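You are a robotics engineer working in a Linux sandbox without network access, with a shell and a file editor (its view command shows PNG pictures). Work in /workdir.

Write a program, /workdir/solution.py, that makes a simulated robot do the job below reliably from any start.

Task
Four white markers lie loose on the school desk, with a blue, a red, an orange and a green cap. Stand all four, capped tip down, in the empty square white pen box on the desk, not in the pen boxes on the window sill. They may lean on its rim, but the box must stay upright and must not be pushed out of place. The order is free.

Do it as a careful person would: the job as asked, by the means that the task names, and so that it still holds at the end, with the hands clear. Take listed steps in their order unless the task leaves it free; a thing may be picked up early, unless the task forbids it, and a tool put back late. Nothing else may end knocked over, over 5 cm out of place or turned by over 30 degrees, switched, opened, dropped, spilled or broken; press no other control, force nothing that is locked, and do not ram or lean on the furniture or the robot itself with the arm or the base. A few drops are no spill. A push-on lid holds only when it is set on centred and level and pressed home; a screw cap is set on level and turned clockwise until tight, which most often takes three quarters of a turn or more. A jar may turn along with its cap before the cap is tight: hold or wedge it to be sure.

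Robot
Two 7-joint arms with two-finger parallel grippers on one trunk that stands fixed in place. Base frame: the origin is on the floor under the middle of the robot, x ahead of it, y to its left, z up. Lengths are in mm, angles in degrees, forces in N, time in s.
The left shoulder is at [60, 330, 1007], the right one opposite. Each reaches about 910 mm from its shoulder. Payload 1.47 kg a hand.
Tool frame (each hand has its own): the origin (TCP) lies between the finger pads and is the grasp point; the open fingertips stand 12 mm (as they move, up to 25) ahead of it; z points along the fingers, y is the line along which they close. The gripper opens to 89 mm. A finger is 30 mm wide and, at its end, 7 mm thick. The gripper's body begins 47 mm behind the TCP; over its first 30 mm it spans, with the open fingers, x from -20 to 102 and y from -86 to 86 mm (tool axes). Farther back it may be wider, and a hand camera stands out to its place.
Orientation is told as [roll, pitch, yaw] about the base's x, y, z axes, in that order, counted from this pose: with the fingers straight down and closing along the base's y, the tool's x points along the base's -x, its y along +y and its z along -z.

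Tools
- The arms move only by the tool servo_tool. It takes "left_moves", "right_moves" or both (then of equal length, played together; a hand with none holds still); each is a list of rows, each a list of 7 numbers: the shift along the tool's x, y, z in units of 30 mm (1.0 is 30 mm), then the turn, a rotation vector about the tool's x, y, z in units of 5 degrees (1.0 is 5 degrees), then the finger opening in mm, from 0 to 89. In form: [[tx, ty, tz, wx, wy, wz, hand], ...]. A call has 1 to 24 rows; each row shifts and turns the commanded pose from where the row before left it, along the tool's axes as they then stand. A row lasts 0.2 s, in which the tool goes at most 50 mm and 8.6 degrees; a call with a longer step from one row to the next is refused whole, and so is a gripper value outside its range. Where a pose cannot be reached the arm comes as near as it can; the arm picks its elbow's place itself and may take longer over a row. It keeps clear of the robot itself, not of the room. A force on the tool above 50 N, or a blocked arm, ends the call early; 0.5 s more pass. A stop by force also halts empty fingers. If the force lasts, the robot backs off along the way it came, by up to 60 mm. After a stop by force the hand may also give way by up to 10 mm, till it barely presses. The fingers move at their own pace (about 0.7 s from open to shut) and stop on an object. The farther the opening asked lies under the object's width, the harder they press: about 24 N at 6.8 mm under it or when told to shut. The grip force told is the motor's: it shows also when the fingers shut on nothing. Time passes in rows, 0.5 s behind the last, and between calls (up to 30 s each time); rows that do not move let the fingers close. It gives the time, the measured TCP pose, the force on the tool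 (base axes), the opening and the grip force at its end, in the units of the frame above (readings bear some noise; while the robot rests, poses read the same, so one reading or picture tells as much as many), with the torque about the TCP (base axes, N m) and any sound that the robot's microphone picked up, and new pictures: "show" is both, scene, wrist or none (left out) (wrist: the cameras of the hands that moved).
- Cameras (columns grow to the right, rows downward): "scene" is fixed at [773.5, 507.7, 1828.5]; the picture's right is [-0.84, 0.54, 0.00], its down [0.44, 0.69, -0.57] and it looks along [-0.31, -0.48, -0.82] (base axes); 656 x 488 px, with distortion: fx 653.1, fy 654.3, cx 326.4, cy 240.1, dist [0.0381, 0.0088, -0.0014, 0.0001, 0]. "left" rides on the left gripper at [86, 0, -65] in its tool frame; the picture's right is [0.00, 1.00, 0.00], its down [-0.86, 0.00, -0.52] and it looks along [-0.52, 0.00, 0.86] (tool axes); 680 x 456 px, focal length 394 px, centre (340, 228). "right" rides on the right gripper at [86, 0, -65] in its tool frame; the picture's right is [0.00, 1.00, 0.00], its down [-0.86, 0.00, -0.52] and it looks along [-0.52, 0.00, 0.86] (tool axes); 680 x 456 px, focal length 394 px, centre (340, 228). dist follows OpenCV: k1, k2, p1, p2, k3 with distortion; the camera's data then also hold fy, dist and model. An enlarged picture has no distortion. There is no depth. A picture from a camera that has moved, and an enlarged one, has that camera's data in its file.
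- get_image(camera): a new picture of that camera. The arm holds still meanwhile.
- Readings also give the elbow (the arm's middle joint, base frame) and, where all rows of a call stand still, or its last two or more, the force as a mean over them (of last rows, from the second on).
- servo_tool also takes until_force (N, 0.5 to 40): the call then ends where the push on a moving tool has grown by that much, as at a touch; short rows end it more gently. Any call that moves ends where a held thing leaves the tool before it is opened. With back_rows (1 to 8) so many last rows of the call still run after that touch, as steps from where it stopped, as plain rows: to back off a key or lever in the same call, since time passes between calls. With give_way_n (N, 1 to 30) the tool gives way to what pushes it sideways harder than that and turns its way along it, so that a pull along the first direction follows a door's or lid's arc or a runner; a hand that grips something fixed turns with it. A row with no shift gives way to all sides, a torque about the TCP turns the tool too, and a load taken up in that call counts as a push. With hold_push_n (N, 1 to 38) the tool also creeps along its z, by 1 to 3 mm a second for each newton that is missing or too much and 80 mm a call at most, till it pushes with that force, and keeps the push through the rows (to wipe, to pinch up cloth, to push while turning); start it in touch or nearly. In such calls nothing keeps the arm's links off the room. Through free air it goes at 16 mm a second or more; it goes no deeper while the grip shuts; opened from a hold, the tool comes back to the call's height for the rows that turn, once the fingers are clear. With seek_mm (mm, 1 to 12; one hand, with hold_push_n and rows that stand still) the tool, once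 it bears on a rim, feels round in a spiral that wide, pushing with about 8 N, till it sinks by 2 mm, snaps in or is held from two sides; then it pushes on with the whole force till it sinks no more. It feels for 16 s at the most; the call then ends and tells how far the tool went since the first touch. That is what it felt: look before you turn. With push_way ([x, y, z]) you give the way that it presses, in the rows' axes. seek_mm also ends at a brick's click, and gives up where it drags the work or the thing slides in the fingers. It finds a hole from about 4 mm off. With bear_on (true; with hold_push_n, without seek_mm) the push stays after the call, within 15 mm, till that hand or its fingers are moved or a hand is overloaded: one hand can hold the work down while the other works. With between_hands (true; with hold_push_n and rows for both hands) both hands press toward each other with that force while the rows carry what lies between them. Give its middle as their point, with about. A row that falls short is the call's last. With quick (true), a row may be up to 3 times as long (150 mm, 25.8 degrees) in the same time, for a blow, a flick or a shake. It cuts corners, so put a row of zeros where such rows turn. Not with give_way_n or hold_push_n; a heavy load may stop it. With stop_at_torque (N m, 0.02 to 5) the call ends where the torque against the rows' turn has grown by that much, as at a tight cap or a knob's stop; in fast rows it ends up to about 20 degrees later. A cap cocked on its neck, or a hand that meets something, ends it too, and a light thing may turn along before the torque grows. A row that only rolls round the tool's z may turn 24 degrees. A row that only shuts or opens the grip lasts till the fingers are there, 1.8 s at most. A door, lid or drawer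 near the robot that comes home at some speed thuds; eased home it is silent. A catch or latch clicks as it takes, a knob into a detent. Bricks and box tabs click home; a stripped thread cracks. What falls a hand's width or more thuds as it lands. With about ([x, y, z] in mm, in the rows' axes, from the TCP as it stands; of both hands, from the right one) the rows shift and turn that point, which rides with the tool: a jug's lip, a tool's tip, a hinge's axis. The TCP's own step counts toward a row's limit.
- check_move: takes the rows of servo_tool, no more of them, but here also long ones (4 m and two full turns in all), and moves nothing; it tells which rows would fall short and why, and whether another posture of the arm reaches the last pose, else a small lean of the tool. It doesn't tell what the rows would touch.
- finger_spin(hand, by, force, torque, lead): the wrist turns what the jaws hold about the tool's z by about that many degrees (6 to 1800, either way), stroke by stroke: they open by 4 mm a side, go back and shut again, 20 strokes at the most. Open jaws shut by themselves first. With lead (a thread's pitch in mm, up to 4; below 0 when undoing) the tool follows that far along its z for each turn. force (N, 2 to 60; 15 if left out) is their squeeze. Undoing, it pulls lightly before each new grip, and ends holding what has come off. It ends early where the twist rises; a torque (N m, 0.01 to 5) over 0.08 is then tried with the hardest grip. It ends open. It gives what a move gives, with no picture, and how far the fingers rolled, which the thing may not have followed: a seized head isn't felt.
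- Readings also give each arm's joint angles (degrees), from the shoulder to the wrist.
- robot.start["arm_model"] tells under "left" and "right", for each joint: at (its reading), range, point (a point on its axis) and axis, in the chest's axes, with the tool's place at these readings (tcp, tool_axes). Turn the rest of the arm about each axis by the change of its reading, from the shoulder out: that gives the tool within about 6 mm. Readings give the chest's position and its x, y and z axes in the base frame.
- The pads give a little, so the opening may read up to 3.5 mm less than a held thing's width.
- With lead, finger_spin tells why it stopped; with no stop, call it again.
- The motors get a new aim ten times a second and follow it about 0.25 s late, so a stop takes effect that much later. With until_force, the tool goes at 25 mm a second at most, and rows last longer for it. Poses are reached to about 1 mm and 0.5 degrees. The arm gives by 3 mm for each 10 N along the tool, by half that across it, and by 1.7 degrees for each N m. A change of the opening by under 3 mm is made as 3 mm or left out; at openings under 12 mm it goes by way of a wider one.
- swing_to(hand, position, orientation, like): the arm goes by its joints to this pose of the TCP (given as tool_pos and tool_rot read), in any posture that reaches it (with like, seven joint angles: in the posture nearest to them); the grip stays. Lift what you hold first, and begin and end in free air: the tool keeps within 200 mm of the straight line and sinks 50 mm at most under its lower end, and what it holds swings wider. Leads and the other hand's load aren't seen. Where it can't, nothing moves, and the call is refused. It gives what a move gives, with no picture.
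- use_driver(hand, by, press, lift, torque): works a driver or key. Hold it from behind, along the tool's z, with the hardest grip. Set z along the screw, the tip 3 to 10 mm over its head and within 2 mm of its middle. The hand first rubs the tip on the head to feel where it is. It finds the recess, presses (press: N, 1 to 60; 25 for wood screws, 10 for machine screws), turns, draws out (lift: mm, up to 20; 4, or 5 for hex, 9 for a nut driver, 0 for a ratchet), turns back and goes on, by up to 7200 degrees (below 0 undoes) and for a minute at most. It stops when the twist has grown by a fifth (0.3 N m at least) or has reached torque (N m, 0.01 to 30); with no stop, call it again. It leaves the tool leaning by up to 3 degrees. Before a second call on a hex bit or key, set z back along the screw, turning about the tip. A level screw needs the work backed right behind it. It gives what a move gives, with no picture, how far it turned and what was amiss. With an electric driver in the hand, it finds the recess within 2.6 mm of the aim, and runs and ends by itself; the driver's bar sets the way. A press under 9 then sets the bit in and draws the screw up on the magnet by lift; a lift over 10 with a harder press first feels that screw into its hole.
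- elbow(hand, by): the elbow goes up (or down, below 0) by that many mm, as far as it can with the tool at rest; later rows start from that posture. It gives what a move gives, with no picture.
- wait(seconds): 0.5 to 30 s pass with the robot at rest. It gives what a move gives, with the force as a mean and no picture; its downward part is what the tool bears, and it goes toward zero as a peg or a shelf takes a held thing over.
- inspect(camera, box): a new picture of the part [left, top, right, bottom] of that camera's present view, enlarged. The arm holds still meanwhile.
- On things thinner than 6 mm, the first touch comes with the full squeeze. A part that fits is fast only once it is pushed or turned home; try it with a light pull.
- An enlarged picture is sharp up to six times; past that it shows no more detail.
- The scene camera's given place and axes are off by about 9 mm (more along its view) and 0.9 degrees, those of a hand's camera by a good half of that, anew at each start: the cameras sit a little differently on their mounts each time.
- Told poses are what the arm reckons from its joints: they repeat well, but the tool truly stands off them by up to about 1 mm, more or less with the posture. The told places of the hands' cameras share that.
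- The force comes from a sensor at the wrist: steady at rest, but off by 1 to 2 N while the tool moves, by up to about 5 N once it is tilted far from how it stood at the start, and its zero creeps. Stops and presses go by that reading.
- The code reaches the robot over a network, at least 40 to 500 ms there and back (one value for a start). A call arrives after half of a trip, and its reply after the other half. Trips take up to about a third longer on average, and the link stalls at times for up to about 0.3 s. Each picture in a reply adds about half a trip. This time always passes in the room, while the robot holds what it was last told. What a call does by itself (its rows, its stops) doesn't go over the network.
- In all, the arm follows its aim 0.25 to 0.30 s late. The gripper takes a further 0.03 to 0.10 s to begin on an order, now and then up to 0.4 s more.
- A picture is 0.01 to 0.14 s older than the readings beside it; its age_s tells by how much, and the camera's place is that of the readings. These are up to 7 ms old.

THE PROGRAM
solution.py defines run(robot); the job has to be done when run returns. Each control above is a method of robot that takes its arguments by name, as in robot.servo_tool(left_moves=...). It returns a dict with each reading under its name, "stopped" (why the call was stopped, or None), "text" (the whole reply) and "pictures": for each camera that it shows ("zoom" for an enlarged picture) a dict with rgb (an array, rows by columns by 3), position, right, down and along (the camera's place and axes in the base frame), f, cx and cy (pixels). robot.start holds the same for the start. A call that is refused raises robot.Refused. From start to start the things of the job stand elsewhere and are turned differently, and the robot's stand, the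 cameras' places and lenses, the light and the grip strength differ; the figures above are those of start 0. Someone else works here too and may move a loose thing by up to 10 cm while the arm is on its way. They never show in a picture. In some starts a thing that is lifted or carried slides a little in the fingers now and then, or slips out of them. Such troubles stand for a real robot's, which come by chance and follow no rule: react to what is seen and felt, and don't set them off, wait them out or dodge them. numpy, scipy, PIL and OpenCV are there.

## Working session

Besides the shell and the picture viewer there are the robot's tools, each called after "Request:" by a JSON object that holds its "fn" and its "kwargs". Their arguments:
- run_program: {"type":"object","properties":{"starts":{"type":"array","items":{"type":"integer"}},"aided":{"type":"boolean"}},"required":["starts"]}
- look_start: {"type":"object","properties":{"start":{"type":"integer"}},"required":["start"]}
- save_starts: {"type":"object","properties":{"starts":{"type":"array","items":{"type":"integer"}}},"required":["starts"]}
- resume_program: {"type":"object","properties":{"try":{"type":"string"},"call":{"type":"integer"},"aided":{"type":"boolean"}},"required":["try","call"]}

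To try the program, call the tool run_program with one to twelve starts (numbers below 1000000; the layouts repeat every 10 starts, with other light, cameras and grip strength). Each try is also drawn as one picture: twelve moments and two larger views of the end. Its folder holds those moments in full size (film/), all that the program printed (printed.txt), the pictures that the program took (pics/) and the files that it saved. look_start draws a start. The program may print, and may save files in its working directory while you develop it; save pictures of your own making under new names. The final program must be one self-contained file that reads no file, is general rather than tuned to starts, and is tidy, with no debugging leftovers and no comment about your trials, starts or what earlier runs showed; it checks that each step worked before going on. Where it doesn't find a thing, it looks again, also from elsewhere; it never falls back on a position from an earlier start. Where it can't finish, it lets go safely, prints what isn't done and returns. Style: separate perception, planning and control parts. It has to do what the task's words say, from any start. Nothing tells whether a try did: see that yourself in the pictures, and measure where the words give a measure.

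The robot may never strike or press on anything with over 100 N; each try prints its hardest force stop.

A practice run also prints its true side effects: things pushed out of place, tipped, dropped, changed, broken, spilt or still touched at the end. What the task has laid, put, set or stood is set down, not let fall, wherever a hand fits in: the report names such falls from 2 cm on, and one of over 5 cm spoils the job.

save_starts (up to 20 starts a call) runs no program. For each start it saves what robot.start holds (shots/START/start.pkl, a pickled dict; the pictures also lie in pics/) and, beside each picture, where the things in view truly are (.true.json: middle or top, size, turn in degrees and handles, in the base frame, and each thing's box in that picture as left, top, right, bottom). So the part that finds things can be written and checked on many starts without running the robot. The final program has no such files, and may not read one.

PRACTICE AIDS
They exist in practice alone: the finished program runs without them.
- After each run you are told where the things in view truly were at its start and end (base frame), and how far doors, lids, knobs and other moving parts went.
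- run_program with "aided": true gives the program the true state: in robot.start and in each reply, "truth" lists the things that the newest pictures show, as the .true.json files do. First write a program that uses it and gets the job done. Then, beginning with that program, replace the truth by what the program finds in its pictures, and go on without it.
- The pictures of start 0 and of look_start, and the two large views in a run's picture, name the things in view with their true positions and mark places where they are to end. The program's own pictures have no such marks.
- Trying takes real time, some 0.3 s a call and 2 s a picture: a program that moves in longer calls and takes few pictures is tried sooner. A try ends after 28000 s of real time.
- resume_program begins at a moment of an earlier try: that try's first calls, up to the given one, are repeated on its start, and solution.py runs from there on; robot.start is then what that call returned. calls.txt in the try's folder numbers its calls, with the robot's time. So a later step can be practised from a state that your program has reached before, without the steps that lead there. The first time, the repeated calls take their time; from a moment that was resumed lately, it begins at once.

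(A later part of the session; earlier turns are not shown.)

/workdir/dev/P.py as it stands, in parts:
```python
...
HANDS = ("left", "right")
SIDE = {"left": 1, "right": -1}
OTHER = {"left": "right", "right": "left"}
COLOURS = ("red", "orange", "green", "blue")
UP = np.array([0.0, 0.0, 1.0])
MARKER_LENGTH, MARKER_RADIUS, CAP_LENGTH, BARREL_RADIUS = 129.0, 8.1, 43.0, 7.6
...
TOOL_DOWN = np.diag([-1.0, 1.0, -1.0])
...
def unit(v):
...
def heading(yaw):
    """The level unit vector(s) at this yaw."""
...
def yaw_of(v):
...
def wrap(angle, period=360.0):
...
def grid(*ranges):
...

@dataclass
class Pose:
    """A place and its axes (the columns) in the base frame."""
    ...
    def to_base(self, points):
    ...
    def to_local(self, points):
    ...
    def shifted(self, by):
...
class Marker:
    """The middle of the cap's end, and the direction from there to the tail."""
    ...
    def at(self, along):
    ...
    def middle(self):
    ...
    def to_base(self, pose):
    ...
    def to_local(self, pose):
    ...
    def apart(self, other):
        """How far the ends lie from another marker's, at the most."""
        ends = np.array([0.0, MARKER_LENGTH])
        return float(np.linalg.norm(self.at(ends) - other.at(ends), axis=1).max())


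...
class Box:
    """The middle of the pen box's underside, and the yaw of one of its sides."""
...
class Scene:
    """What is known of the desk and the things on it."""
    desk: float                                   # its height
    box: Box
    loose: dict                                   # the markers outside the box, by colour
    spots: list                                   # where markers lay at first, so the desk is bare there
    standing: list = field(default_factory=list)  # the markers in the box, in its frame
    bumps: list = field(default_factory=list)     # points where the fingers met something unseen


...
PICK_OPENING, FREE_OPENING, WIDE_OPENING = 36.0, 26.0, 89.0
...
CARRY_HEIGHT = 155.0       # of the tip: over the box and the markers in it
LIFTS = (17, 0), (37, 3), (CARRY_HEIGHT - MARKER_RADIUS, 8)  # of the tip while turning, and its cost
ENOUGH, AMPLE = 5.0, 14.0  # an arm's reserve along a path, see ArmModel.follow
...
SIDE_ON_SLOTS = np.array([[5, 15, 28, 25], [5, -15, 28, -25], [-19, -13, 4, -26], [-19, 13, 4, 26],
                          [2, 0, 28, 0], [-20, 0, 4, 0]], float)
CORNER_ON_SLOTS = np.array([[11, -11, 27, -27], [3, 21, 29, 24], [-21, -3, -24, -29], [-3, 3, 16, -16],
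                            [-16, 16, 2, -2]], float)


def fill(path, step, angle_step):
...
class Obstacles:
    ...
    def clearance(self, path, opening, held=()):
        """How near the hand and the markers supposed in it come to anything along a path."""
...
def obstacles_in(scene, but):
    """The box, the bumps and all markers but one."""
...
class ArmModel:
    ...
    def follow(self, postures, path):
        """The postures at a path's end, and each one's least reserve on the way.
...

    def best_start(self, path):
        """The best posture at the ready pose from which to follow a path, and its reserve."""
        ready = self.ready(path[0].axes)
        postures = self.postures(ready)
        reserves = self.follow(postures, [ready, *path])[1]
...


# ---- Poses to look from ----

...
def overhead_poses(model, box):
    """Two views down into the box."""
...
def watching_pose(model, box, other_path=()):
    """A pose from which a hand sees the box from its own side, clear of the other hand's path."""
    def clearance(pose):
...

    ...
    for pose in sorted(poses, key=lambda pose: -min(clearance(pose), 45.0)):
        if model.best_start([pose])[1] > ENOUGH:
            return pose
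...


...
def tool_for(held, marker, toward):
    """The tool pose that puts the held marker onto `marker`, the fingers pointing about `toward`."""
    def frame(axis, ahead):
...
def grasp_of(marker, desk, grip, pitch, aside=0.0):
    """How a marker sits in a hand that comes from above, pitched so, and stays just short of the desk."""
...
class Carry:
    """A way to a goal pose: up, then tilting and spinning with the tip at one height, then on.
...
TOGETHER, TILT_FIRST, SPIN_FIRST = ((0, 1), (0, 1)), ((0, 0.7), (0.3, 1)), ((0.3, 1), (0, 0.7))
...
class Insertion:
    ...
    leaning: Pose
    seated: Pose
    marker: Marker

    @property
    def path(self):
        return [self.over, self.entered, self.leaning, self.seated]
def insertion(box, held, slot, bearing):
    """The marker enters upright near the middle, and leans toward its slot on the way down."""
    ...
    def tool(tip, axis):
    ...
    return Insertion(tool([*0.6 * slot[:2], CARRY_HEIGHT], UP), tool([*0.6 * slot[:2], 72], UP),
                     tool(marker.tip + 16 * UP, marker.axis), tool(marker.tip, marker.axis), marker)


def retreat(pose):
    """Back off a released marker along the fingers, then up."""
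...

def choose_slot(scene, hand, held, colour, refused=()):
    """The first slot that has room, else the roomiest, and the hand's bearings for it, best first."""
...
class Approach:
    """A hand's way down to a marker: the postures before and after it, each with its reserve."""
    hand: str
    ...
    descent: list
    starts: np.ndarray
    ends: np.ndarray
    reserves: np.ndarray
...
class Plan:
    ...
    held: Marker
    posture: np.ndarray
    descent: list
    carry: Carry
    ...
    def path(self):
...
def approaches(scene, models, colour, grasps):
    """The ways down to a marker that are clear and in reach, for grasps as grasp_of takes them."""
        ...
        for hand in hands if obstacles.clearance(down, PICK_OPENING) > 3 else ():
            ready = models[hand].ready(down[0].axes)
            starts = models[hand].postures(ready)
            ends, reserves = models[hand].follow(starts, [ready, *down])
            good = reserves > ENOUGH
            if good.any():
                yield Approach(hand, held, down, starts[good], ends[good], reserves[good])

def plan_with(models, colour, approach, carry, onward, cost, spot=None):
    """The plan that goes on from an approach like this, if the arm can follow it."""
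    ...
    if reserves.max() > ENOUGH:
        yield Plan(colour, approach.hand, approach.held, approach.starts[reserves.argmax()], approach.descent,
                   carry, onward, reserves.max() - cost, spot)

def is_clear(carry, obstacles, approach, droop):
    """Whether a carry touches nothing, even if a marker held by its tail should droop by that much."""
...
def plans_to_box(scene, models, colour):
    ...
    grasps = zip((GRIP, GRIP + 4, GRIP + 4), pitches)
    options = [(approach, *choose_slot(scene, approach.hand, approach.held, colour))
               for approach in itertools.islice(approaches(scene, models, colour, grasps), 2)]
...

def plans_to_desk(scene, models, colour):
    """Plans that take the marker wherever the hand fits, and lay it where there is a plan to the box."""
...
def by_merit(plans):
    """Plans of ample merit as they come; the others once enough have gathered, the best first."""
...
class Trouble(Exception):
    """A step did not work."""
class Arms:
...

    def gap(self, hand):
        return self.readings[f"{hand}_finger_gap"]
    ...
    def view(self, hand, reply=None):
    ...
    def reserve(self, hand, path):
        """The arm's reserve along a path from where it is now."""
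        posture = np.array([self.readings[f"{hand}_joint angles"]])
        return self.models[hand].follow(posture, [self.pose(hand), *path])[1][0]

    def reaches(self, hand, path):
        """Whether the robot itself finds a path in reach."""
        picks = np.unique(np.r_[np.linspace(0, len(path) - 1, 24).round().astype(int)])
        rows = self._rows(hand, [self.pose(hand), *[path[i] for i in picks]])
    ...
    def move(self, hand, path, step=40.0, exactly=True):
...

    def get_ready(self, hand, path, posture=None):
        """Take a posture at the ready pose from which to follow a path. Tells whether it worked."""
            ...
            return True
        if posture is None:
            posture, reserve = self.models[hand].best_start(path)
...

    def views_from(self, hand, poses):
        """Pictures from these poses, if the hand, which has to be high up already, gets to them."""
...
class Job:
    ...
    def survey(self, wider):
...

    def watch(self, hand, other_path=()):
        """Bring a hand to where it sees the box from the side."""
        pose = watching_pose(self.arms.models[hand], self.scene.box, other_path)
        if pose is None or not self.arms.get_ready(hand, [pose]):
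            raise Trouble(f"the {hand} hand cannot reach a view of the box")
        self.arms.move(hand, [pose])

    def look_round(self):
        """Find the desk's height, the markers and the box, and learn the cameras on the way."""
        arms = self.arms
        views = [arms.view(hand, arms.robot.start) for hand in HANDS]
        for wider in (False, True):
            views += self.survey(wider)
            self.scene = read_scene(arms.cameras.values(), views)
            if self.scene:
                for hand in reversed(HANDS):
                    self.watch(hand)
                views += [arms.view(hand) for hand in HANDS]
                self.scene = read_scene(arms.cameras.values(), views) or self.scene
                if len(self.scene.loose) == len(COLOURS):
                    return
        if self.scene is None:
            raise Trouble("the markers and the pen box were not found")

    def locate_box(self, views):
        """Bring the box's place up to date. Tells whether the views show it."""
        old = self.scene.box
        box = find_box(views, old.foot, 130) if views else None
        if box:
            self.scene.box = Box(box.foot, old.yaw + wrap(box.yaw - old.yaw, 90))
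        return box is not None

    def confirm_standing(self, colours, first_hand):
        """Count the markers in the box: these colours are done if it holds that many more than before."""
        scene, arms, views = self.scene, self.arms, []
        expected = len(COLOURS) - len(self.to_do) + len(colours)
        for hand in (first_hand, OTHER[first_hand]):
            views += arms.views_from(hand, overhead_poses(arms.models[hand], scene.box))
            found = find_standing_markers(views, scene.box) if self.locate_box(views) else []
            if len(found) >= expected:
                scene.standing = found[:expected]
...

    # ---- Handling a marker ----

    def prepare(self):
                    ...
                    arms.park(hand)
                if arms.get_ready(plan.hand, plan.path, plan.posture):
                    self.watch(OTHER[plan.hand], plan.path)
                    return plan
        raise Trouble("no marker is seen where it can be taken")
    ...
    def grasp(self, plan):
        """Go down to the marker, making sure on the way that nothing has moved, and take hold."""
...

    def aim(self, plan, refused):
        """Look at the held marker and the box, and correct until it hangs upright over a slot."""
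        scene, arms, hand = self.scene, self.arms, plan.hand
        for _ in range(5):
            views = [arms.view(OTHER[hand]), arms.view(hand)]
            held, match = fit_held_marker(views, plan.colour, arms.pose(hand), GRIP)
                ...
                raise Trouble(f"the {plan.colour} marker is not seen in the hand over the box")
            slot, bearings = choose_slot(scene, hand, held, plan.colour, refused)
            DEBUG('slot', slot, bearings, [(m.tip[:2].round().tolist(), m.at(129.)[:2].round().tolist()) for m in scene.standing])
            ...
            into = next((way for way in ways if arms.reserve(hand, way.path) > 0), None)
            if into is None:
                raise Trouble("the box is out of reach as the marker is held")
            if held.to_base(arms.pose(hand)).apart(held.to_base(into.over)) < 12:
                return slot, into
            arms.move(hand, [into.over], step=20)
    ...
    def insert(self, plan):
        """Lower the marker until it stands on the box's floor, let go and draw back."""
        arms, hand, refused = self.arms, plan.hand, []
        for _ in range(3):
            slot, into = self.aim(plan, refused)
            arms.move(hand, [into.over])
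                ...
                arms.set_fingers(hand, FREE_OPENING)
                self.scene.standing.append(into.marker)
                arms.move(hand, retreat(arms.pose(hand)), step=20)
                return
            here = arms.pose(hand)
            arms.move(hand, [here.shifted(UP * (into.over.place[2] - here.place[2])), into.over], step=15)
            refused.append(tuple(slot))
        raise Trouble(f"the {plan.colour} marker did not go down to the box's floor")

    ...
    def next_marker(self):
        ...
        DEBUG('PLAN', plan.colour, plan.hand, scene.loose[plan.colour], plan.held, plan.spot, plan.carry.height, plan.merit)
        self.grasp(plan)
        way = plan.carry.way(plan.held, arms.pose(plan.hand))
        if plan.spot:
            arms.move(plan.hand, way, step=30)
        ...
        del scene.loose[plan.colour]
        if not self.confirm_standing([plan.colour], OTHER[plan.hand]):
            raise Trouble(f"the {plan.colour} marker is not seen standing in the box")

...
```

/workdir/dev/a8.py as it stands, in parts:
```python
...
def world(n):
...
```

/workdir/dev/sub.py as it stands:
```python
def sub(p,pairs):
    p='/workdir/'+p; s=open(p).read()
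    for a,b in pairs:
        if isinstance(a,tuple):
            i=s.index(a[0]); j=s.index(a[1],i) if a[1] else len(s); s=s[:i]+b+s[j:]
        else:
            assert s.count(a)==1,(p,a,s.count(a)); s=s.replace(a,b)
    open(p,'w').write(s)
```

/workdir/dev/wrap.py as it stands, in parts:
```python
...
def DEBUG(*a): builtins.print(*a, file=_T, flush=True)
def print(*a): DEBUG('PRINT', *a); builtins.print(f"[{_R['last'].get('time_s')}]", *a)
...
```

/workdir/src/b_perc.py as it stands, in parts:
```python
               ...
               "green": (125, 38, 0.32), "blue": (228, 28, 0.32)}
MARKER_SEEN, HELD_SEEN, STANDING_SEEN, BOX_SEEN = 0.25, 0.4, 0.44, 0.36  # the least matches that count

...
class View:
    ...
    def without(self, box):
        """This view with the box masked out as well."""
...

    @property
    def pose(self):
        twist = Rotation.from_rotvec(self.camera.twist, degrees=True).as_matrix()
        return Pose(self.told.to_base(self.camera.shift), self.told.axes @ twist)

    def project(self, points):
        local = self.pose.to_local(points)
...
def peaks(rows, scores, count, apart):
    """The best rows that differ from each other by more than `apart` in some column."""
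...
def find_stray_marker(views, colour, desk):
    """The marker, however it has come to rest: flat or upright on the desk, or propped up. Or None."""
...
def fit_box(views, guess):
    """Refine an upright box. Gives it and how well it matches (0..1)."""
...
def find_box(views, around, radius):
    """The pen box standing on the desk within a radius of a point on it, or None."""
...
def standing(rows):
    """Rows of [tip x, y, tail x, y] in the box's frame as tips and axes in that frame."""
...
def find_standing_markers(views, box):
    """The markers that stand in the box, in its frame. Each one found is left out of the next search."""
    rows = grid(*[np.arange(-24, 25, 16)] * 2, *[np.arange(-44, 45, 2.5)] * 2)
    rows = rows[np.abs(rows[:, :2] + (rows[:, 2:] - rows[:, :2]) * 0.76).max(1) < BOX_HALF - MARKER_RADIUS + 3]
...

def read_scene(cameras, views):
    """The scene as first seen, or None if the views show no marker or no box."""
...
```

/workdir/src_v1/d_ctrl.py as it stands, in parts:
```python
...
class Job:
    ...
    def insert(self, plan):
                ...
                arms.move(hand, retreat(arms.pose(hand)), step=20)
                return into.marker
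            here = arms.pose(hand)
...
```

```bash
cd /workdir; python3 - <<'EOF'
import sys; sys.path.insert(0,'dev')
from sub import sub
sub('src/a_head.py',[('''    @property
    def rise(self):''','''    @property
    def tail(self):
        return self.at(MARKER_LENGTH)

    @property
    def rise(self):'''),
('''        ends = np.array([0.0, MARKER_LENGTH])
        return float(np.linalg.norm(self.at(ends) - other.at(ends), axis=1).max())''','''        return float(max(np.linalg.norm(self.tip - other.tip), np.linalg.norm(self.tail - other.tail)))'''),
('''    bumps: list = field(default_factory=list)     # points''','''    blocked: list = field(default_factory=list)   # slots in the box where a marker did not go down
    bumps: list = field(default_factory=list)     # points''')])
sub('src/b_perc.py',[('= 0.25, 0.4, 0.44, 0.36','= 0.25, 0.4, 0.42, 0.36'),
('''    """The markers that stand in the box, in its frame. Each one found is left out of the next search."""
''','''    """The markers that stand cap down in the box, in its frame. Each one found hides what is behind it."""
    box = fit_box(views, box)[0]
'''),
('''def read_scene(''','''def settled(marker, placed):
    """A marker seen in the box. Its tip is hard to see: it is where it was placed, unless it has moved."""
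    for known in placed:
        if np.linalg.norm(known.tail - marker.tail) < 15:
            return Marker(known.tip, unit(marker.tail - known.tip))
    return marker


def read_scene(''')])
sub('src/c_plan.py',[
('''                            [-16, 16, 2, -2]], float)
''','''                            [-16, 16, 2, -2]], float)
SPARE_SLOTS = np.array([[*tip, *tip + lean] for tip in grid(*[(-18, 0, 18)] * 2) for lean in grid(*[(-12, 0, 12)] * 2)])
'''),
(('    def best_start(','# ---- Poses to look'),'''    def starts(self, path):
        """Postures at the ready pose from which to follow a path, those at its end, and the reserves."""
        ready = self.ready(path[0].axes)
        postures = self.postures(ready)
        return postures, *self.follow(postures, [ready, *path])


'''),
('if model.best_start([pose])[1] > ENOUGH:','if (model.starts([pose])[2] > ENOUGH).any():'),
('''    seated: Pose
    marker: Marker
''','''    seated: Pose
    marker: Marker
    slot: tuple
    bearing: float
'''),
('tool(marker.tip, marker.axis), marker)','tool(marker.tip, marker.axis),\n                     marker, tuple(slot), bearing)'),
(('def choose_slot','@dataclass\nclass Approach'),'''def insertions(scene, hand, held, colour, liked_bearing=None):
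    """Ways to stand a held marker in the box: the usual ones that have room, then all by their room."""
    slots, ahead = SIDE_ON_SLOTS, scene.box.yaw
    if abs(ahead) > 22.5:
        slots, ahead = CORNER_ON_SLOTS * np.tile([1, np.sign(ahead)], 2), ahead - np.copysign(45, ahead)
    liked = ahead / 2 if liked_bearing is None else liked_bearing
    bearings = sorted(SIDE[hand] * np.array([20, 10, -3, -16, -30]), key=lambda bearing: abs(bearing - liked))
    obstacles = obstacles_in(scene, colour)

    def with_room(slots):
        for slot, bearing in itertools.product(slots, bearings):
            if tuple(slot) not in scene.blocked:
                way = insertion(scene.box, held, slot, bearing)
                yield way, obstacles.clearance([*way.path[:3], way.seated.shifted(7 * UP)], FREE_OPENING, [held])

    yield from (way for way, room in with_room(slots) if room > 0.5)
    yield from (way for way, room in sorted(with_room([*slots, *SPARE_SLOTS]), key=lambda w: -w[1]) if room > -4)


'''),
('''the postures before and after it, each with its reserve."""''','''the postures in which it can end, each with its reserve."""'''),
('    starts: np.ndarray\n',''),
('    posture: np.ndarray\n',''),
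('''            ready = models[hand].ready(down[0].axes)
            starts = models[hand].postures(ready)
            ends, reserves = models[hand].follow(starts, [ready, *down])
''','''            _, ends, reserves = models[hand].starts(down)
'''),
('down, starts[good], ends[good]','down, ends[good]'),
('''approach.held, approach.starts[reserves.argmax()], approach.descent,
                   carry, onward,''','''approach.held, approach.descent, carry, onward,'''),
(('    options = [(approach, *choose_slot','def plans_to_desk'),'''    options = [(approach, into) for approach in itertools.islice(approaches(scene, models, colour, grasps), 2)
               for into in itertools.islice(insertions(scene, approach.hand, approach.held, colour), 3)]
    for (lift, cost), long_way, spans, (approach, into) in itertools.product(
            LIFTS, (False, True), (TILT_FIRST, TOGETHER, SPIN_FIRST), options):
        if long_way and abs(wrap(into.bearing - yaw_of(marker.axis))) < 100:
            continue
        for along, pivot in ((110, 0), (110, 110), (85, 0), (85, 85), (60, 0), (60, 60), (35, 35)):
            upright = Marker(np.r_[marker.at(along)[:2], scene.desk + CARRY_HEIGHT], UP)
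            goal = tool_for(approach.held, upright, heading(into.bearing))
            carry = Carry(goal, marker.tip[2] + lift, pivot, spans, long_way)
            if is_clear(carry, obstacles, approach, 35):
                yield from plan_with(models, colour, approach, carry, into.path + retreat(into.seated), cost)
                break


''')])
sub('src/d_ctrl.py',[
('''    def gap(self, hand):''','''    def posture(self, hand):
        return np.array(self.readings[f"{hand}_joint angles"])

    def gap(self, hand):'''),
('''        posture = np.array([self.readings[f"{hand}_joint angles"]])
        return self.models[hand].follow(posture, [self.pose(hand), *path])[1][0]''','''        return self.models[hand].follow(self.posture(hand)[None], [self.pose(hand), *path])[1][0]'''),
('np.unique(np.r_[np.linspace(0, len(path) - 1, 24).round().astype(int)])','np.unique(np.linspace(0, len(path) - 1, 24).round().astype(int))'),
('def get_ready(self, hand, path, posture=None):','def get_ready(self, hand, path):'),
(('        if posture is None:','    def views_from'),'''        postures, _, reserves = self.models[hand].starts(path)
        merits = reserves - np.abs(postures - self.posture(hand)).max(1) / 60
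        angles = Rotation.from_matrix(ready.axes @ TOOL_DOWN).as_euler("xyz", degrees=True)
        for posture in peaks(postures[reserves > 0], merits[reserves > 0], 3, 40):
            try:
                self.readings = self.robot.swing_to(hand=hand, position=ready.place.tolist(),
                                                    orientation=angles.tolist(), like=posture.tolist())
            except self.robot.Refused:
                continue
            if self.reaches(hand, path):
                return True
        return False

'''),
(('    def watch(self','    # ---- Handling'),'''    def watch(self, hand, other_path=()):
        """Bring a hand to where it sees the box from the side. Tells whether it got there."""
        pose = watching_pose(self.arms.models[hand], self.scene.box, other_path)
        if pose is None or not self.arms.get_ready(hand, [pose]):
            return False
        self.arms.move(hand, [pose], exactly=False)
        return True

    def look_round(self):
        """Find the desk's height, the markers and the box, and learn the cameras on the way."""
        arms = self.arms
        views = [arms.view(hand, arms.robot.start) for hand in HANDS]
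        for wider in (False, True):
            views += self.survey(wider)
            self.scene = read_scene(arms.cameras.values(), views)
            if self.scene:
                views += [arms.view(hand) for hand in reversed(HANDS) if self.watch(hand)]
                self.scene = read_scene(arms.cameras.values(), views) or self.scene
                if len(self.scene.loose) == len(COLOURS):
                    return
        if self.scene is None:
            raise Trouble("the markers and the pen box were not found")

    def locate_box(self, views):
        """Bring the box's place up to date. Tells whether the views show it."""
        old = self.scene.box
        box = find_box(views, old.foot, 130) if views else None
        if box:
            self.scene.box = Box(box.foot, old.yaw + wrap(box.yaw - old.yaw, 90))
        return box is not None

    def look_into_box(self, first_hand):
        """Count the markers in the box. Those not seen on the desk are done, as far as the count goes."""
        scene, arms, views, found = self.scene, self.arms, [], []
        expected = len(COLOURS) - len(scene.loose)
        for hand in (first_hand, OTHER[first_hand]):
            if len(found) < expected:
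                views += arms.views_from(hand, overhead_poses(arms.models[hand], scene.box))
                found = find_standing_markers(views, scene.box)[:expected] if views else []
        DEBUG('count', len(found), expected, [m.tail[:2].round().tolist() for m in found])
        new = len(found) - (len(COLOURS) - len(self.to_do))
        if new >= 0:
            scene.standing = [settled(marker, scene.standing) for marker in found]
            for colour in [colour for colour in self.to_do if colour not in scene.loose][:new]:
                self.to_do.remove(colour)

    def look_again(self):
        """After trouble: where are the box and the markers that are still to do?"""
        scene, arms, views = self.scene, self.arms, []
        for wider in (False, True):
            views += self.survey(wider)
            box_seen = self.locate_box(views)
            if wider:
                views += arms.views_from(HANDS[0], overhead_poses(arms.models[HANDS[0]], scene.box))
            around = [view.without(scene.box) for view in views]
            found = {colour: find_stray_marker(around, colour, scene.desk) for colour in self.to_do}
            scene.loose = {colour: marker for colour, marker in found.items() if marker}
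            DEBUG('again', box_seen, {c: (m.middle.round().tolist(), round(m.rise)) for c, m in scene.loose.items()})
            if box_seen and len(scene.loose) == len(self.to_do):
                break
        if not box_seen:
            raise Trouble("the pen box is no longer to be found")
        if scene.blocked or len(scene.loose) < len(self.to_do):
            self.look_into_box(HANDS[0])

'''),
('''                if arms.get_ready(plan.hand, plan.path, plan.posture):
                    self.watch(OTHER[plan.hand], plan.path)
                    return plan''','''                if arms.get_ready(plan.hand, plan.path) and self.watch(OTHER[plan.hand], plan.path):
                    return plan'''),
('def aim(self, plan, refused):','def aim(self, plan):'),
(('            slot, bearings = choose_slot','            if into is None'),'''            ways = insertions(scene, hand, held, plan.colour, yaw_of(arms.pose(hand).axes[:, 1]) - 90)
            into = next((way for way in itertools.islice(ways, 30) if arms.reserve(hand, way.path) > 0), None)
'''),
('''"the box is out of reach as the marker is held")''','''"no free place in the box is in reach as the marker is held")
            DEBUG('slot', np.array(into.slot), into.bearing, [(m.tip[:2].round().tolist(), m.tail[:2].round().tolist()) for m in scene.standing])'''),
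('return slot, into','return into'),
('''arms, hand, refused = self.arms, plan.hand, []
        for _ in range(3):
            slot, into = self.aim(plan, refused)''','''scene, arms, hand = self.scene, self.arms, plan.hand
        for _ in range(2):
            into = self.aim(plan)'''),
('''                self.scene.standing.append(into.marker)
                arms.move(hand, retreat(arms.pose(hand)), step=20)
                return
''','''                scene.standing, scene.blocked = [*scene.standing, into.marker], []
                arms.move(hand, retreat(arms.pose(hand)), step=20, exactly=False)
                return
            scene.blocked.append(into.slot)
'''),
('            refused.append(tuple(slot))\n',''),
('''        if not self.confirm_standing([plan.colour], OTHER[plan.hand]):
''','''        self.look_into_box(OTHER[plan.hand])
        if plan.colour in self.to_do:
'''),
('''        self.grasp(plan)
        way =''','''        self.grasp(plan)
        self.to_do.sort(key=lambda colour: colour != plan.colour)
        way ='''),
])
EOF
cat > build.sh <<'EOF'
#!/bin/sh
cd /workdir
cat src/a_head.py src/b_perc.py src/c_plan.py src/d_ctrl.py > dev/P.py
if [ "$1" = dev ]; then cat dev/P.py dev/wrap.py > solution.py; else grep -v '^ *DEBUG(' dev/P.py > solution.py; fi
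python3 -m py_compile solution.py && wc -l solution.py
EOF
./build.sh dev; cat dev/a8.py | head -50
```

```text
1515 solution.py
from L import *
import glob,json
P.DEBUG=print
YAW=dict(green=19.6,orange=-12.4,red=-11.1,blue=86.8)
def world(n):
    d=pickle.load(open(f'/workdir/shots/{n}/start.pkl','rb'))
    chest=Pose(np.array(d['chest position']),np.array(d['chest axes']).T)
    models={h:ArmModel(h,d['arm_model'][h],chest) for h in HANDS}
    tr=[]
    for f in glob.glob(f'/workdir/shots/{n}/pics/*.true.json'): tr+=json.load(open(f))['things']
    ms=sorted({tuple(t['centre']) for t in tr if t['name']=='marker'},key=lambda c:c[1]); b=[t for t in tr if t['name']=='white pen box'][0]
    T=dict(zip(['green','orange','red','blue'],map(np.array,ms)))
    loose={c:Marker(T[c]-heading(YAW[c])*64.5,heading(YAW[c])) for c in T}
    return models,Scene(720.,Box(np.array([*b['centre'][:2],720.]),wrap(b['yaw'],90)),loose,list(loose.values()))
def put(S,c):
    sl=choose_slot(S,'left',grasp_of(S.loose[c],720,9,0),c)[0].copy(); sl[2:]+=unit(sl[2:]-sl[:2])*7; sl[:2]+=unit(sl[2:]-sl[:2])*3
    del S.loose[c]; S.standing.append(Marker(*[a[0] for a in standing(sl[None])]))
def desc(p,S):
    if p is None: return 'NONE'
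    g=p.descent[-1]; m=S.loose[p.colour]
    return f"{'desk' if p.spot else 'box '} {p.hand} grip {129-(p.held.to_base(g).tip-g.to_base(np.array([0,0,17.])))@-m.axis:.0f} droop {np.degrees(np.arctan2(-p.held.axis[2],-p.held.axis[0])):.0f} lift {p.carry.height-m.tip[2]:.0f} merit {p.merit:.0f} long {p.carry.long_way}"
if __name__=='__main__':
  rng=np.random.default_rng(int(sys.argv[1]))
  for k in range(int(sys.argv[2])):
    n=rng.integers(10); models,S=world(n); cs=list(rng.permutation(COLOURS)); nin=rng.integers(4)
    for c in cs[1:1+nin]: put(S,c)
    c=cs[0]; kind=rng.choice(['moved','dropped','upright'],p=[.4,.45,.15]); m0=S.loose[c]; edge=S.spots[2].tip[0]+8
    while True:
        d=heading(rng.uniform(0,360))*rng.uniform(30,100)
        if kind=='moved': m=Marker(m0.tip+d,m0.axis)
        elif kind=='dropped': m=Marker(m0.at(100.)+d*.6,heading(rng.uniform(0,360)))
        else: m=Marker(m0.at(100.)+d*.6-8*UP,UP)
        ob=obstacles_in(S,c); pts=m.at(np.linspace(0,129,14))
        if m.middle[0]>edge+5 and (np.linalg.norm(pts[:,None]-ob.balls[:,:3],axis=-1)-ob.balls[:,3]).min()>8.5 and np.abs(S.box.pose.to_local(m.middle)[:2]).max()>40: break
    S.loose[c]=m; t0=time.time()
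    p=next(by_merit(plans_to_box(S,models,c)),None); t1=time.time()
    if p is None: p=next(by_merit(plans_to_desk(S,models,c)),None)
    print(k,n,c,kind,nin,'rel',(m.middle-S.box.foot)[:2].round(),round(yaw_of(m.axis)),'|',desc(p,S),round(t1-t0,1),round(time.time()-t1,1),flush=True)
```

```bash
cd /workdir/dev; python3 - <<'EOF'
from sub import sub
sub('dev/a8.py',[("sl=choose_slot(S,'left',grasp_of(S.loose[c],720,9,0),c)[0].copy()","sl=np.array(next(insertions(S,'left',grasp_of(S.loose[c],720,9,0),c)).slot)")])
EOF
cat > b10.py <<'EOF'
from a8 import *
rng=np.random.default_rng(1)
for n in range(10):
    models,S=world(n); out=[]
    if len(sys.argv)>1:  # a stray marker in the box
        tip=rng.uniform(-22,22,2); d=heading(rng.uniform(0,360))[:2]; tail=tip.copy()
        if rng.random()<.7:
            while np.abs(tip+(tail-tip)*.74).max()<27: tail=tail+d
        del S.loose['red']; S.standing.append(Marker(*[a[0] for a in standing(np.r_[tip,tail][None])])); out.append(str(np.r_[tip,tail].round()))
    while S.loose:
        t0=time.time()
        colours=sorted(S.loose,key=lambda c:np.linalg.norm(S.loose[c].middle-S.box.foot))
        p=next((p for f,c in itertools.product((plans_to_box,plans_to_desk),colours) for p in by_merit(f(S,models,c))),None)
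        if p is None: out.append('NONE'); break
        if p.spot: S.loose[p.colour]=p.spot; out.append(f'{p.colour} relocate {time.time()-t0:.0f}s'); continue
        m=p.held.to_base(p.onward[3]).to_local(S.box.pose); sl=np.r_[m.tip[:2],m.tail[:2]]
        out.append(f'{p.colour[0]}{p.hand[0]} {sl.round().astype(int)} m{p.merit:.0f} {time.time()-t0:.0f}s')
        if np.abs(sl[2:]-sl[:2]).max()>3:
            d=unit(sl[2:]-sl[:2])
            while np.abs(sl[:2]+(sl[2:]-sl[:2])*.74).max()<27: sl[2:]+=d
        del S.loose[p.colour]; S.standing.append(Marker(*[a[0] for a in standing(sl[None])]))
    print(n,' | '.join(out),flush=True)
EOF
(python3 b10.py > o1.txt &  python3 b10.py x > o2.txt; wait); cat o1.txt o2.txt
```

```text
0 rl [ 5 15 28 25] m24 0s | bl [  5 -15  28 -25] m20 0s | or [-19 -13   4 -26] m23 0s | gr [-19  13   4  26] m20 1s
1 bl [ 5 15 28 25] m19 0s | rl [  5 -15  28 -25] m24 0s | or [-19 -13   4 -26] m24 0s | gr [-19  13   4  26] m20 1s
2 bl [ 5 15 28 25] m19 0s | rl [  5 -15  28 -25] m23 0s | or [-19 -13   4 -26] m23 0s | gr [-19  13   4  26] m19 1s
3 bl [11 11 27 27] m16 0s | rl [  3 -21  29 -24] m21 0s | or [-21   3 -24  29] m20 0s | gr [-3 -3 16 16] m22 1s
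4 or [11 11 27 27] m23 0s | rl [  3 -21  29 -24] m23 0s | bl [-21   3 -24  29] m16 1s | gr [-3 -3 16 16] m25 1s
5 rl [ 11 -11  27 -27] m16 0s | bl [ 3 21 29 24] m17 0s | or [-21  -3 -24 -29] m22 0s | gr [ -3   3  16 -16] m18 1s
6 rl [ 11 -11  27 -27] m15 0s | bl [ 3 21 29 24] m24 1s | ol [-21  -3 -24 -29] m17 1s | gr [-16  16   2  -2] m13 1s
7 rl [ 5 15 28 25] m21 0s | or [  5 -15  28 -25] m22 0s | bl [-19 -13   4 -26] m16 0s | gr [-19  13   4  26] m23 1s
8 ol [ 5 15 28 25] m24 0s | rl [  5 -15  28 -25] m20 0s | gr [-19 -13   4 -26] m16 0s | bl [-19  13   4  26] m22 1s
9 ol [ 5 15 28 25] m20 0s | rl [  5 -15  28 -25] m15 0s | gr [-19 -13   4 -26] m16 1s | bl [-19  13   4  26] m24 1s
0 [ 1. 20.  1. 20.] | bl [  5 -15  28 -25] m20 0s | or [-19 -13   4 -26] m23 0s | gr [18  0 18 12] m21 5s
1 [ -8.  -3.   9. -36.] | bl [ 5 15 28 25] m19 0s | or [-19  13   4  26] m24 0s | gr [18  0  6  0] m16 4s
2 [  2. -21.   2. -30.] | bl [ 5 15 28 25] m19 0s | or [-19  13   4  26] m23 0s | gr [-18 -18 -18  -6] m20 5s
3 [ -7.  13. -14.  33.] | bl [11 11 27 27] m21 0s | or [  3 -21  29 -24] m23 0s | gr [-16 -16   2   2] m24 1s
4 [-16.  -4.  -3.  39.] | or [  3 -21  29 -24] m23 0s | bl [18  0  6  0] m16 4s | gr [-18 -18  -6 -30] m18 4s
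5 [ 11. -10.  11. -10.] | bl [ 3 21 29 24] m17 0s | or [-21  -3 -24 -29] m22 0s | gr [-18  18 -18  18] m18 4s
6 [ 20.  10. -44.  -7.] | bl [ 18 -18   6 -18] m21 4s | ol [ 3 21 29 24] m18 4s | NONE
7 [-15.  21. -32.  19.] | or [ 5 15 28 25] m22 0s | bl [  5 -15  28 -25] m19 0s | gr [-19 -13   4 -26] m15 1s
8 [ 5. 12.  5. 12.] | ol [  5 -15  28 -25] m24 0s | gr [-19 -13   4 -26] m16 0s | blue relocate 20s | br [-18  18 -30   6] m14 4s
9 [-20.   1. -30.   4.] | gr [ 2  0 28  0] m16 1s | bl [ 0 18 12 18] m22 4s | orange relocate 5s | ol [  0 -18   0 -30] m18 4s
```

Request:
{"fn": "run_program", "kwargs": {"starts": [23,24,25,14,29,30,31,33,35,36], "aided": true}}

```text
start 23: the program ran to its end; ended at 293 s after 156 calls; force stops 0; side effects: none; picture: runs/010_start23/film.png
truly, at the start (base frame, mm): marker middle [587.0, 135.0, 728.0], turned -4.0 degrees; white pen box middle [723.0, 50.0, 770.0], turned -43.0 degrees; marker middle [557.0, 52.0, 728.0], turned -6.0 degrees; marker middle [557.0, -16.0, 728.0], turned -6.0 degrees; marker middle [559.0, -142.0, 728.0], turned 9.0 degrees
truly, at the end (base frame, mm): marker middle [755.0, 51.0, 789.0], turned 0.0 degrees; white pen box middle [725.0, 50.0, 770.0], turned -43.0 degrees; marker middle [724.0, 22.0, 788.0], turned -1.0 degrees; marker middle [722.0, 78.0, 789.0], turned 2.0 degrees; marker middle [739.0, 49.0, 789.0], turned 2.0 degrees; pink paper middle [680.0, -330.0, 732.0], its own corners [[538.0, -233.0, 732.0], [542.0, -433.0, 732.0], [822.0, -428.0, 732.0], [818.0, -228.0, 732.0]], 100% lying open; pink folder middle [675.0, -330.0, 726.0], turned -88.0 degrees
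truly, parts that move: lamp shade turns from -50 (shut) to 50 (open) degrees: 0 at the start, 0 to 0 on the way, 0 at the end
[292.8] All four markers stand cap down in the pen box.

start 24: the program ran to its end; ended at 298 s after 160 calls; force stops 0; side effects: none; picture: runs/010_start24/film.png
truly, at the start (base frame, mm): marker middle [587.0, 135.0, 728.0], turned -4.0 degrees; white pen box middle [714.0, 15.0, 770.0], turned -133.0 degrees; marker middle [557.0, 52.0, 728.0], turned -6.0 degrees; marker middle [557.0, -16.0, 728.0], turned -6.0 degrees; marker middle [559.0, -142.0, 728.0], turned 9.0 degrees
truly, at the end (base frame, mm): marker middle [711.0, 45.0, 789.0], turned -4.0 degrees; white pen box middle [715.0, 14.0, 770.0], turned -133.0 degrees; marker middle [715.0, -13.0, 788.0], turned 0.0 degrees; marker middle [745.0, 16.0, 789.0], turned 3.0 degrees; marker middle [728.0, 15.0, 788.0], turned 3.0 degrees; pink paper middle [680.0, -330.0, 732.0], its own corners [[538.0, -233.0, 732.0], [542.0, -433.0, 732.0], [822.0, -428.0, 732.0], [818.0, -228.0, 732.0]], 100% lying open; pink folder middle [675.0, -330.0, 726.0], turned -88.0 degrees
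truly, parts that move: lamp shade turns from -50 (shut) to 50 (open) degrees: 0 at the start, 0 to 0 on the way, 0 at the end; clear bead case lid turns from 0 (shut) to 105 (open) degrees: -0 at the start, -0 to -0 on the way, -0 at the end
[298.3] All four markers stand cap down in the pen box.

start 25: the program ran to its end; ended at 388 s after 216 calls; force stops 0; side effects: none; picture: runs/010_start25/film.png
truly, at the start (base frame, mm): marker middle [637.0, 85.0, 728.0], turned -4.0 degrees; white pen box middle [741.0, -4.0, 770.0], turned 130.0 degrees; marker middle [607.0, 2.0, 728.0], turned -6.0 degrees; marker middle [607.0, -66.0, 728.0], turned -6.0 degrees; marker middle [609.0, -192.0, 728.0], turned 9.0 degrees
truly, at the end (base frame, mm): marker middle [742.0, 26.0, 789.0], turned -6.0 degrees; white pen box middle [742.0, -4.0, 770.0], turned 130.0 degrees; marker middle [771.0, -5.0, 789.0], turned -5.0 degrees; marker middle [740.0, -28.0, 788.0], turned -3.0 degrees; marker middle [746.0, -2.0, 787.0], turned -8.0 degrees
truly, parts that move: lamp shade turns from -50 (shut) to 50 (open) degrees: 0 at the start, 0 to 0 on the way, 0 at the end
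[133.6] Looking again: the marker is no longer between the fingers.
[304.0] Looking again: the marker is no longer between the fingers.
[387.8] All four markers stand cap down in the pen box.

start 14: the program ran to its end; ended at 343 s after 184 calls; force stops 0; side effects: none; picture: runs/010_start14/film.png
truly, at the start (base frame, mm): marker middle [587.0, 136.0, 728.0], turned -4.0 degrees; white pen box middle [714.0, 15.0, 770.0], turned -133.0 degrees; marker middle [557.0, 52.0, 728.0], turned -6.0 degrees; marker middle [557.0, -16.0, 728.0], turned -6.0 degrees; marker middle [559.0, -142.0, 728.0], turned 9.0 degrees
truly, at the end (base frame, mm): marker middle [711.0, 46.0, 789.0], turned -3.0 degrees; white pen box middle [716.0, 14.0, 770.0], turned -133.0 degrees; marker middle [715.0, -12.0, 788.0], turned -1.0 degrees; marker middle [745.0, 16.0, 789.0], turned 3.0 degrees; marker middle [726.0, 16.0, 788.0], turned 3.0 degrees; pink paper middle [680.0, -330.0, 732.0], its own corners [[538.0, -232.0, 732.0], [542.0, -432.0, 732.0], [822.0, -428.0, 732.0], [818.0, -228.0, 732.0]], 100% lying open; pink folder middle [675.0, -330.0, 726.0], turned -88.0 degrees
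truly, parts that move: clear bead case lid turns from 0 (shut) to 105 (open) degrees: -0 at the start, -0 to -0 on the way, -0 at the end; lamp shade turns from -50 (shut) to 50 (open) degrees: 0 at the start, 0 to 0 on the way, 0 at the end
[193.5] Looking again: the marker is no longer between the fingers.
[342.7] All four markers stand cap down in the pen box.

start 29: the program ran to its end; ended at 326 s after 175 calls; force stops 0; side effects: none; picture: runs/010_start29/film.png
truly, at the start (base frame, mm): marker middle [637.0, 185.0, 728.0], turned -4.0 degrees; white pen box middle [730.0, 30.0, 770.0], turned 91.0 degrees; marker middle [607.0, 102.0, 728.0], turned -6.0 degrees; marker middle [607.0, 34.0, 728.0], turned -6.0 degrees; marker middle [609.0, -92.0, 728.0], turned 9.0 degrees; pink paper middle [730.0, -280.0, 732.0], its own corners [[588.0, -183.0, 732.0], [592.0, -383.0, 732.0], [872.0, -378.0, 732.0], [868.0, -178.0, 732.0]], 100% lying open; pink folder middle [725.0, -280.0, 726.0], turned -88.0 degrees
truly, at the end (base frame, mm): marker middle [732.0, 52.0, 788.0], turned 9.0 degrees; white pen box middle [732.0, 30.0, 770.0], turned 91.0 degrees; marker middle [751.0, 8.0, 788.0], turned 1.0 degrees; marker middle [751.0, 53.0, 789.0], turned 0.0 degrees; marker middle [731.0, 9.0, 788.0], turned -8.0 degrees
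truly, parts that move: lamp shade turns from -50 (shut) to 50 (open) degrees: 0 at the start, 0 to 0 on the way, 0 at the end
[182.3] Looking again: the green marker is no longer under the hand.
[325.5] All four markers stand cap down in the pen box.

start 30: the program ran to its end; ended at 272 s after 151 calls; force stops 0; side effects: none; picture: runs/010_start30/film.png
truly, at the start (base frame, mm): marker middle [537.0, 85.0, 728.0], turned -4.0 degrees; white pen box middle [628.0, -8.0, 770.0], turned 91.0 degrees; marker middle [507.0, 2.0, 728.0], turned -6.0 degrees; marker middle [507.0, -66.0, 728.0], turned -6.0 degrees; marker middle [509.0, -192.0, 728.0], turned 9.0 degrees; pink paper middle [630.0, -380.0, 732.0], its own corners [[488.0, -283.0, 732.0], [492.0, -483.0, 732.0], [772.0, -478.0, 732.0], [768.0, -278.0, 732.0]], 100% lying open; pink folder middle [625.0, -380.0, 726.0], turned -88.0 degrees; twine reel middle [692.0, -215.0, 736.0], turned -86.0 degrees; plywood offcut middle [708.0, 209.0, 729.0], turned -115.0 degrees
truly, at the end (base frame, mm): marker middle [649.0, -30.0, 789.0], turned 1.0 degrees; white pen box middle [629.0, -8.0, 770.0], turned 91.0 degrees; marker middle [648.0, 15.0, 789.0], turned -1.0 degrees; marker middle [629.0, -29.0, 788.0], turned 2.0 degrees; marker middle [627.0, 14.0, 788.0], turned -10.0 degrees; pink paper middle [630.0, -380.0, 732.0], its own corners [[488.0, -283.0, 732.0], [492.0, -483.0, 732.0], [772.0, -478.0, 732.0], [768.0, -278.0, 732.0]], 100% lying open; pink folder middle [625.0, -380.0, 726.0], turned -88.0 degrees; twine reel middle [692.0, -215.0, 736.0], turned -86.0 degrees
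truly, parts that move: lamp shade turns from -50 (shut) to 50 (open) degrees: 0 at the start, 0 to 0 on the way, 0 at the end
[271.6] All four markers stand cap down in the pen box.

start 31: the program ran to its end; ended at 332 s after 151 calls; force stops 0; side effects: none; picture: runs/010_start31/film.png
truly, at the start (base frame, mm): marker middle [587.0, 85.0, 728.0], turned -4.0 degrees; white pen box middle [745.0, 2.0, 770.0], turned 84.0 degrees; marker middle [557.0, 2.0, 728.0], turned -6.0 degrees; marker middle [557.0, -66.0, 728.0], turned -6.0 degrees; marker middle [559.0, -192.0, 728.0], turned 9.0 degrees
truly, at the end (base frame, mm): marker middle [768.0, 23.0, 789.0], turned -6.0 degrees; white pen box middle [747.0, 2.0, 770.0], turned 85.0 degrees; marker middle [764.0, -22.0, 789.0], turned 4.0 degrees; marker middle [744.0, -19.0, 788.0], turned 4.0 degrees; marker middle [748.0, 24.0, 788.0], turned -11.0 degrees
truly, parts that move: lamp shade turns from -50 (shut) to 50 (open) degrees: 0 at the start, 0 to 0 on the way, 0 at the end
[331.7] All four markers stand cap down in the pen box.

start 33: the program ran to its end; ended at 425 s after 209 calls; force stops 0; side effects: none; picture: runs/010_start33/film.png
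truly, at the start (base frame, mm): marker middle [587.0, 135.0, 728.0], turned -4.0 degrees; white pen box middle [723.0, 50.0, 770.0], turned -43.0 degrees; marker middle [557.0, 52.0, 728.0], turned -6.0 degrees; marker middle [557.0, -16.0, 728.0], turned -6.0 degrees; marker middle [559.0, -142.0, 728.0], turned 9.0 degrees; pink paper middle [680.0, -330.0, 732.0], its own corners [[538.0, -233.0, 732.0], [542.0, -433.0, 732.0], [822.0, -428.0, 732.0], [818.0, -228.0, 732.0]], 100% lying open; pink folder middle [675.0, -330.0, 726.0], turned -88.0 degrees; twine reel middle [742.0, -165.0, 736.0], turned -86.0 degrees
truly, at the end (base frame, mm): marker middle [721.0, 78.0, 789.0], turned 9.0 degrees; white pen box middle [724.0, 50.0, 770.0], turned -43.0 degrees; marker middle [754.0, 51.0, 789.0], turned -1.0 degrees; marker middle [723.0, 21.0, 789.0], turned 4.0 degrees; marker middle [735.0, 49.0, 788.0], turned 3.0 degrees; pink paper middle [680.0, -330.0, 732.0], its own corners [[538.0, -233.0, 732.0], [542.0, -433.0, 732.0], [822.0, -428.0, 732.0], [818.0, -228.0, 732.0]], 100% lying open; pink folder middle [675.0, -330.0, 726.0], turned -88.0 degrees
truly, parts that move: lamp shade turns from -50 (shut) to 50 (open) degrees: 0 at the start, 0 to 0 on the way, 0 at the end
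[71.0] Looking again: the blue marker is no longer under the hand.
[192.2] Looking again: the marker is no longer between the fingers.
[425.2] All four markers stand cap down in the pen box.

start 35: the program ran to its end; ended at 657 s after 307 calls; force stops 0; side effects: ply shape was pushed out of place; picture: runs/010_start35/film.png
truly, at the start (base frame, mm): marker middle [637.0, 86.0, 728.0], turned -4.0 degrees; white pen box middle [741.0, -4.0, 770.0], turned 130.0 degrees; marker middle [607.0, 2.0, 728.0], turned -6.0 degrees; marker middle [607.0, -66.0, 728.0], turned -6.0 degrees; marker middle [609.0, -192.0, 728.0], turned 9.0 degrees
truly, at the end (base frame, mm): marker middle [756.0, -5.0, 789.0], turned -2.0 degrees; white pen box middle [745.0, -4.0, 770.0], turned 130.0 degrees; marker middle [773.0, -7.0, 789.0], turned 17.0 degrees; marker middle [739.0, -33.0, 789.0], turned 5.0 degrees; marker middle [742.0, 26.0, 789.0], turned -18.0 degrees
truly, parts that move: lamp shade turns from -50 (shut) to 50 (open) degrees: 0 at the start, 0 to 0 on the way, 0 at the end; clear bead case lid turns from 0 (shut) to 105 (open) degrees: -0 at the start, -0 to -0 on the way, -0 at the end
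[86.6] Looking again: the marker is no longer between the fingers.
[160.9] Looking again: the marker is no longer between the fingers.
[216.7] Looking again: the orange marker is no longer under the hand.
[521.4] Looking again: the marker is no longer between the fingers.
[656.5] All four markers stand cap down in the pen box.

start 36: the program ran to its end; ended at 310 s after 159 calls; force stops 0; side effects: none; picture: runs/010_start36/film.png
truly, at the start (base frame, mm): marker middle [637.0, 185.0, 728.0], turned -4.0 degrees; white pen box middle [759.0, 90.0, 770.0], turned 29.0 degrees; marker middle [607.0, 102.0, 728.0], turned -6.0 degrees; marker middle [607.0, 34.0, 728.0], turned -6.0 degrees; marker middle [609.0, -92.0, 728.0], turned 9.0 degrees
truly, at the end (base frame, mm): marker middle [765.0, 118.0, 789.0], turned 9.0 degrees; white pen box middle [760.0, 89.0, 770.0], turned 29.0 degrees; marker middle [789.0, 81.0, 789.0], turned -4.0 degrees; marker middle [748.0, 62.0, 789.0], turned -2.0 degrees; marker middle [772.0, 87.0, 789.0], turned -9.0 degrees
truly, parts that move: lamp shade turns from -50 (shut) to 50 (open) degrees: 0 at the start, 0 to 0 on the way, 0 at the end
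[309.9] All four markers stand cap down in the pen box.
```

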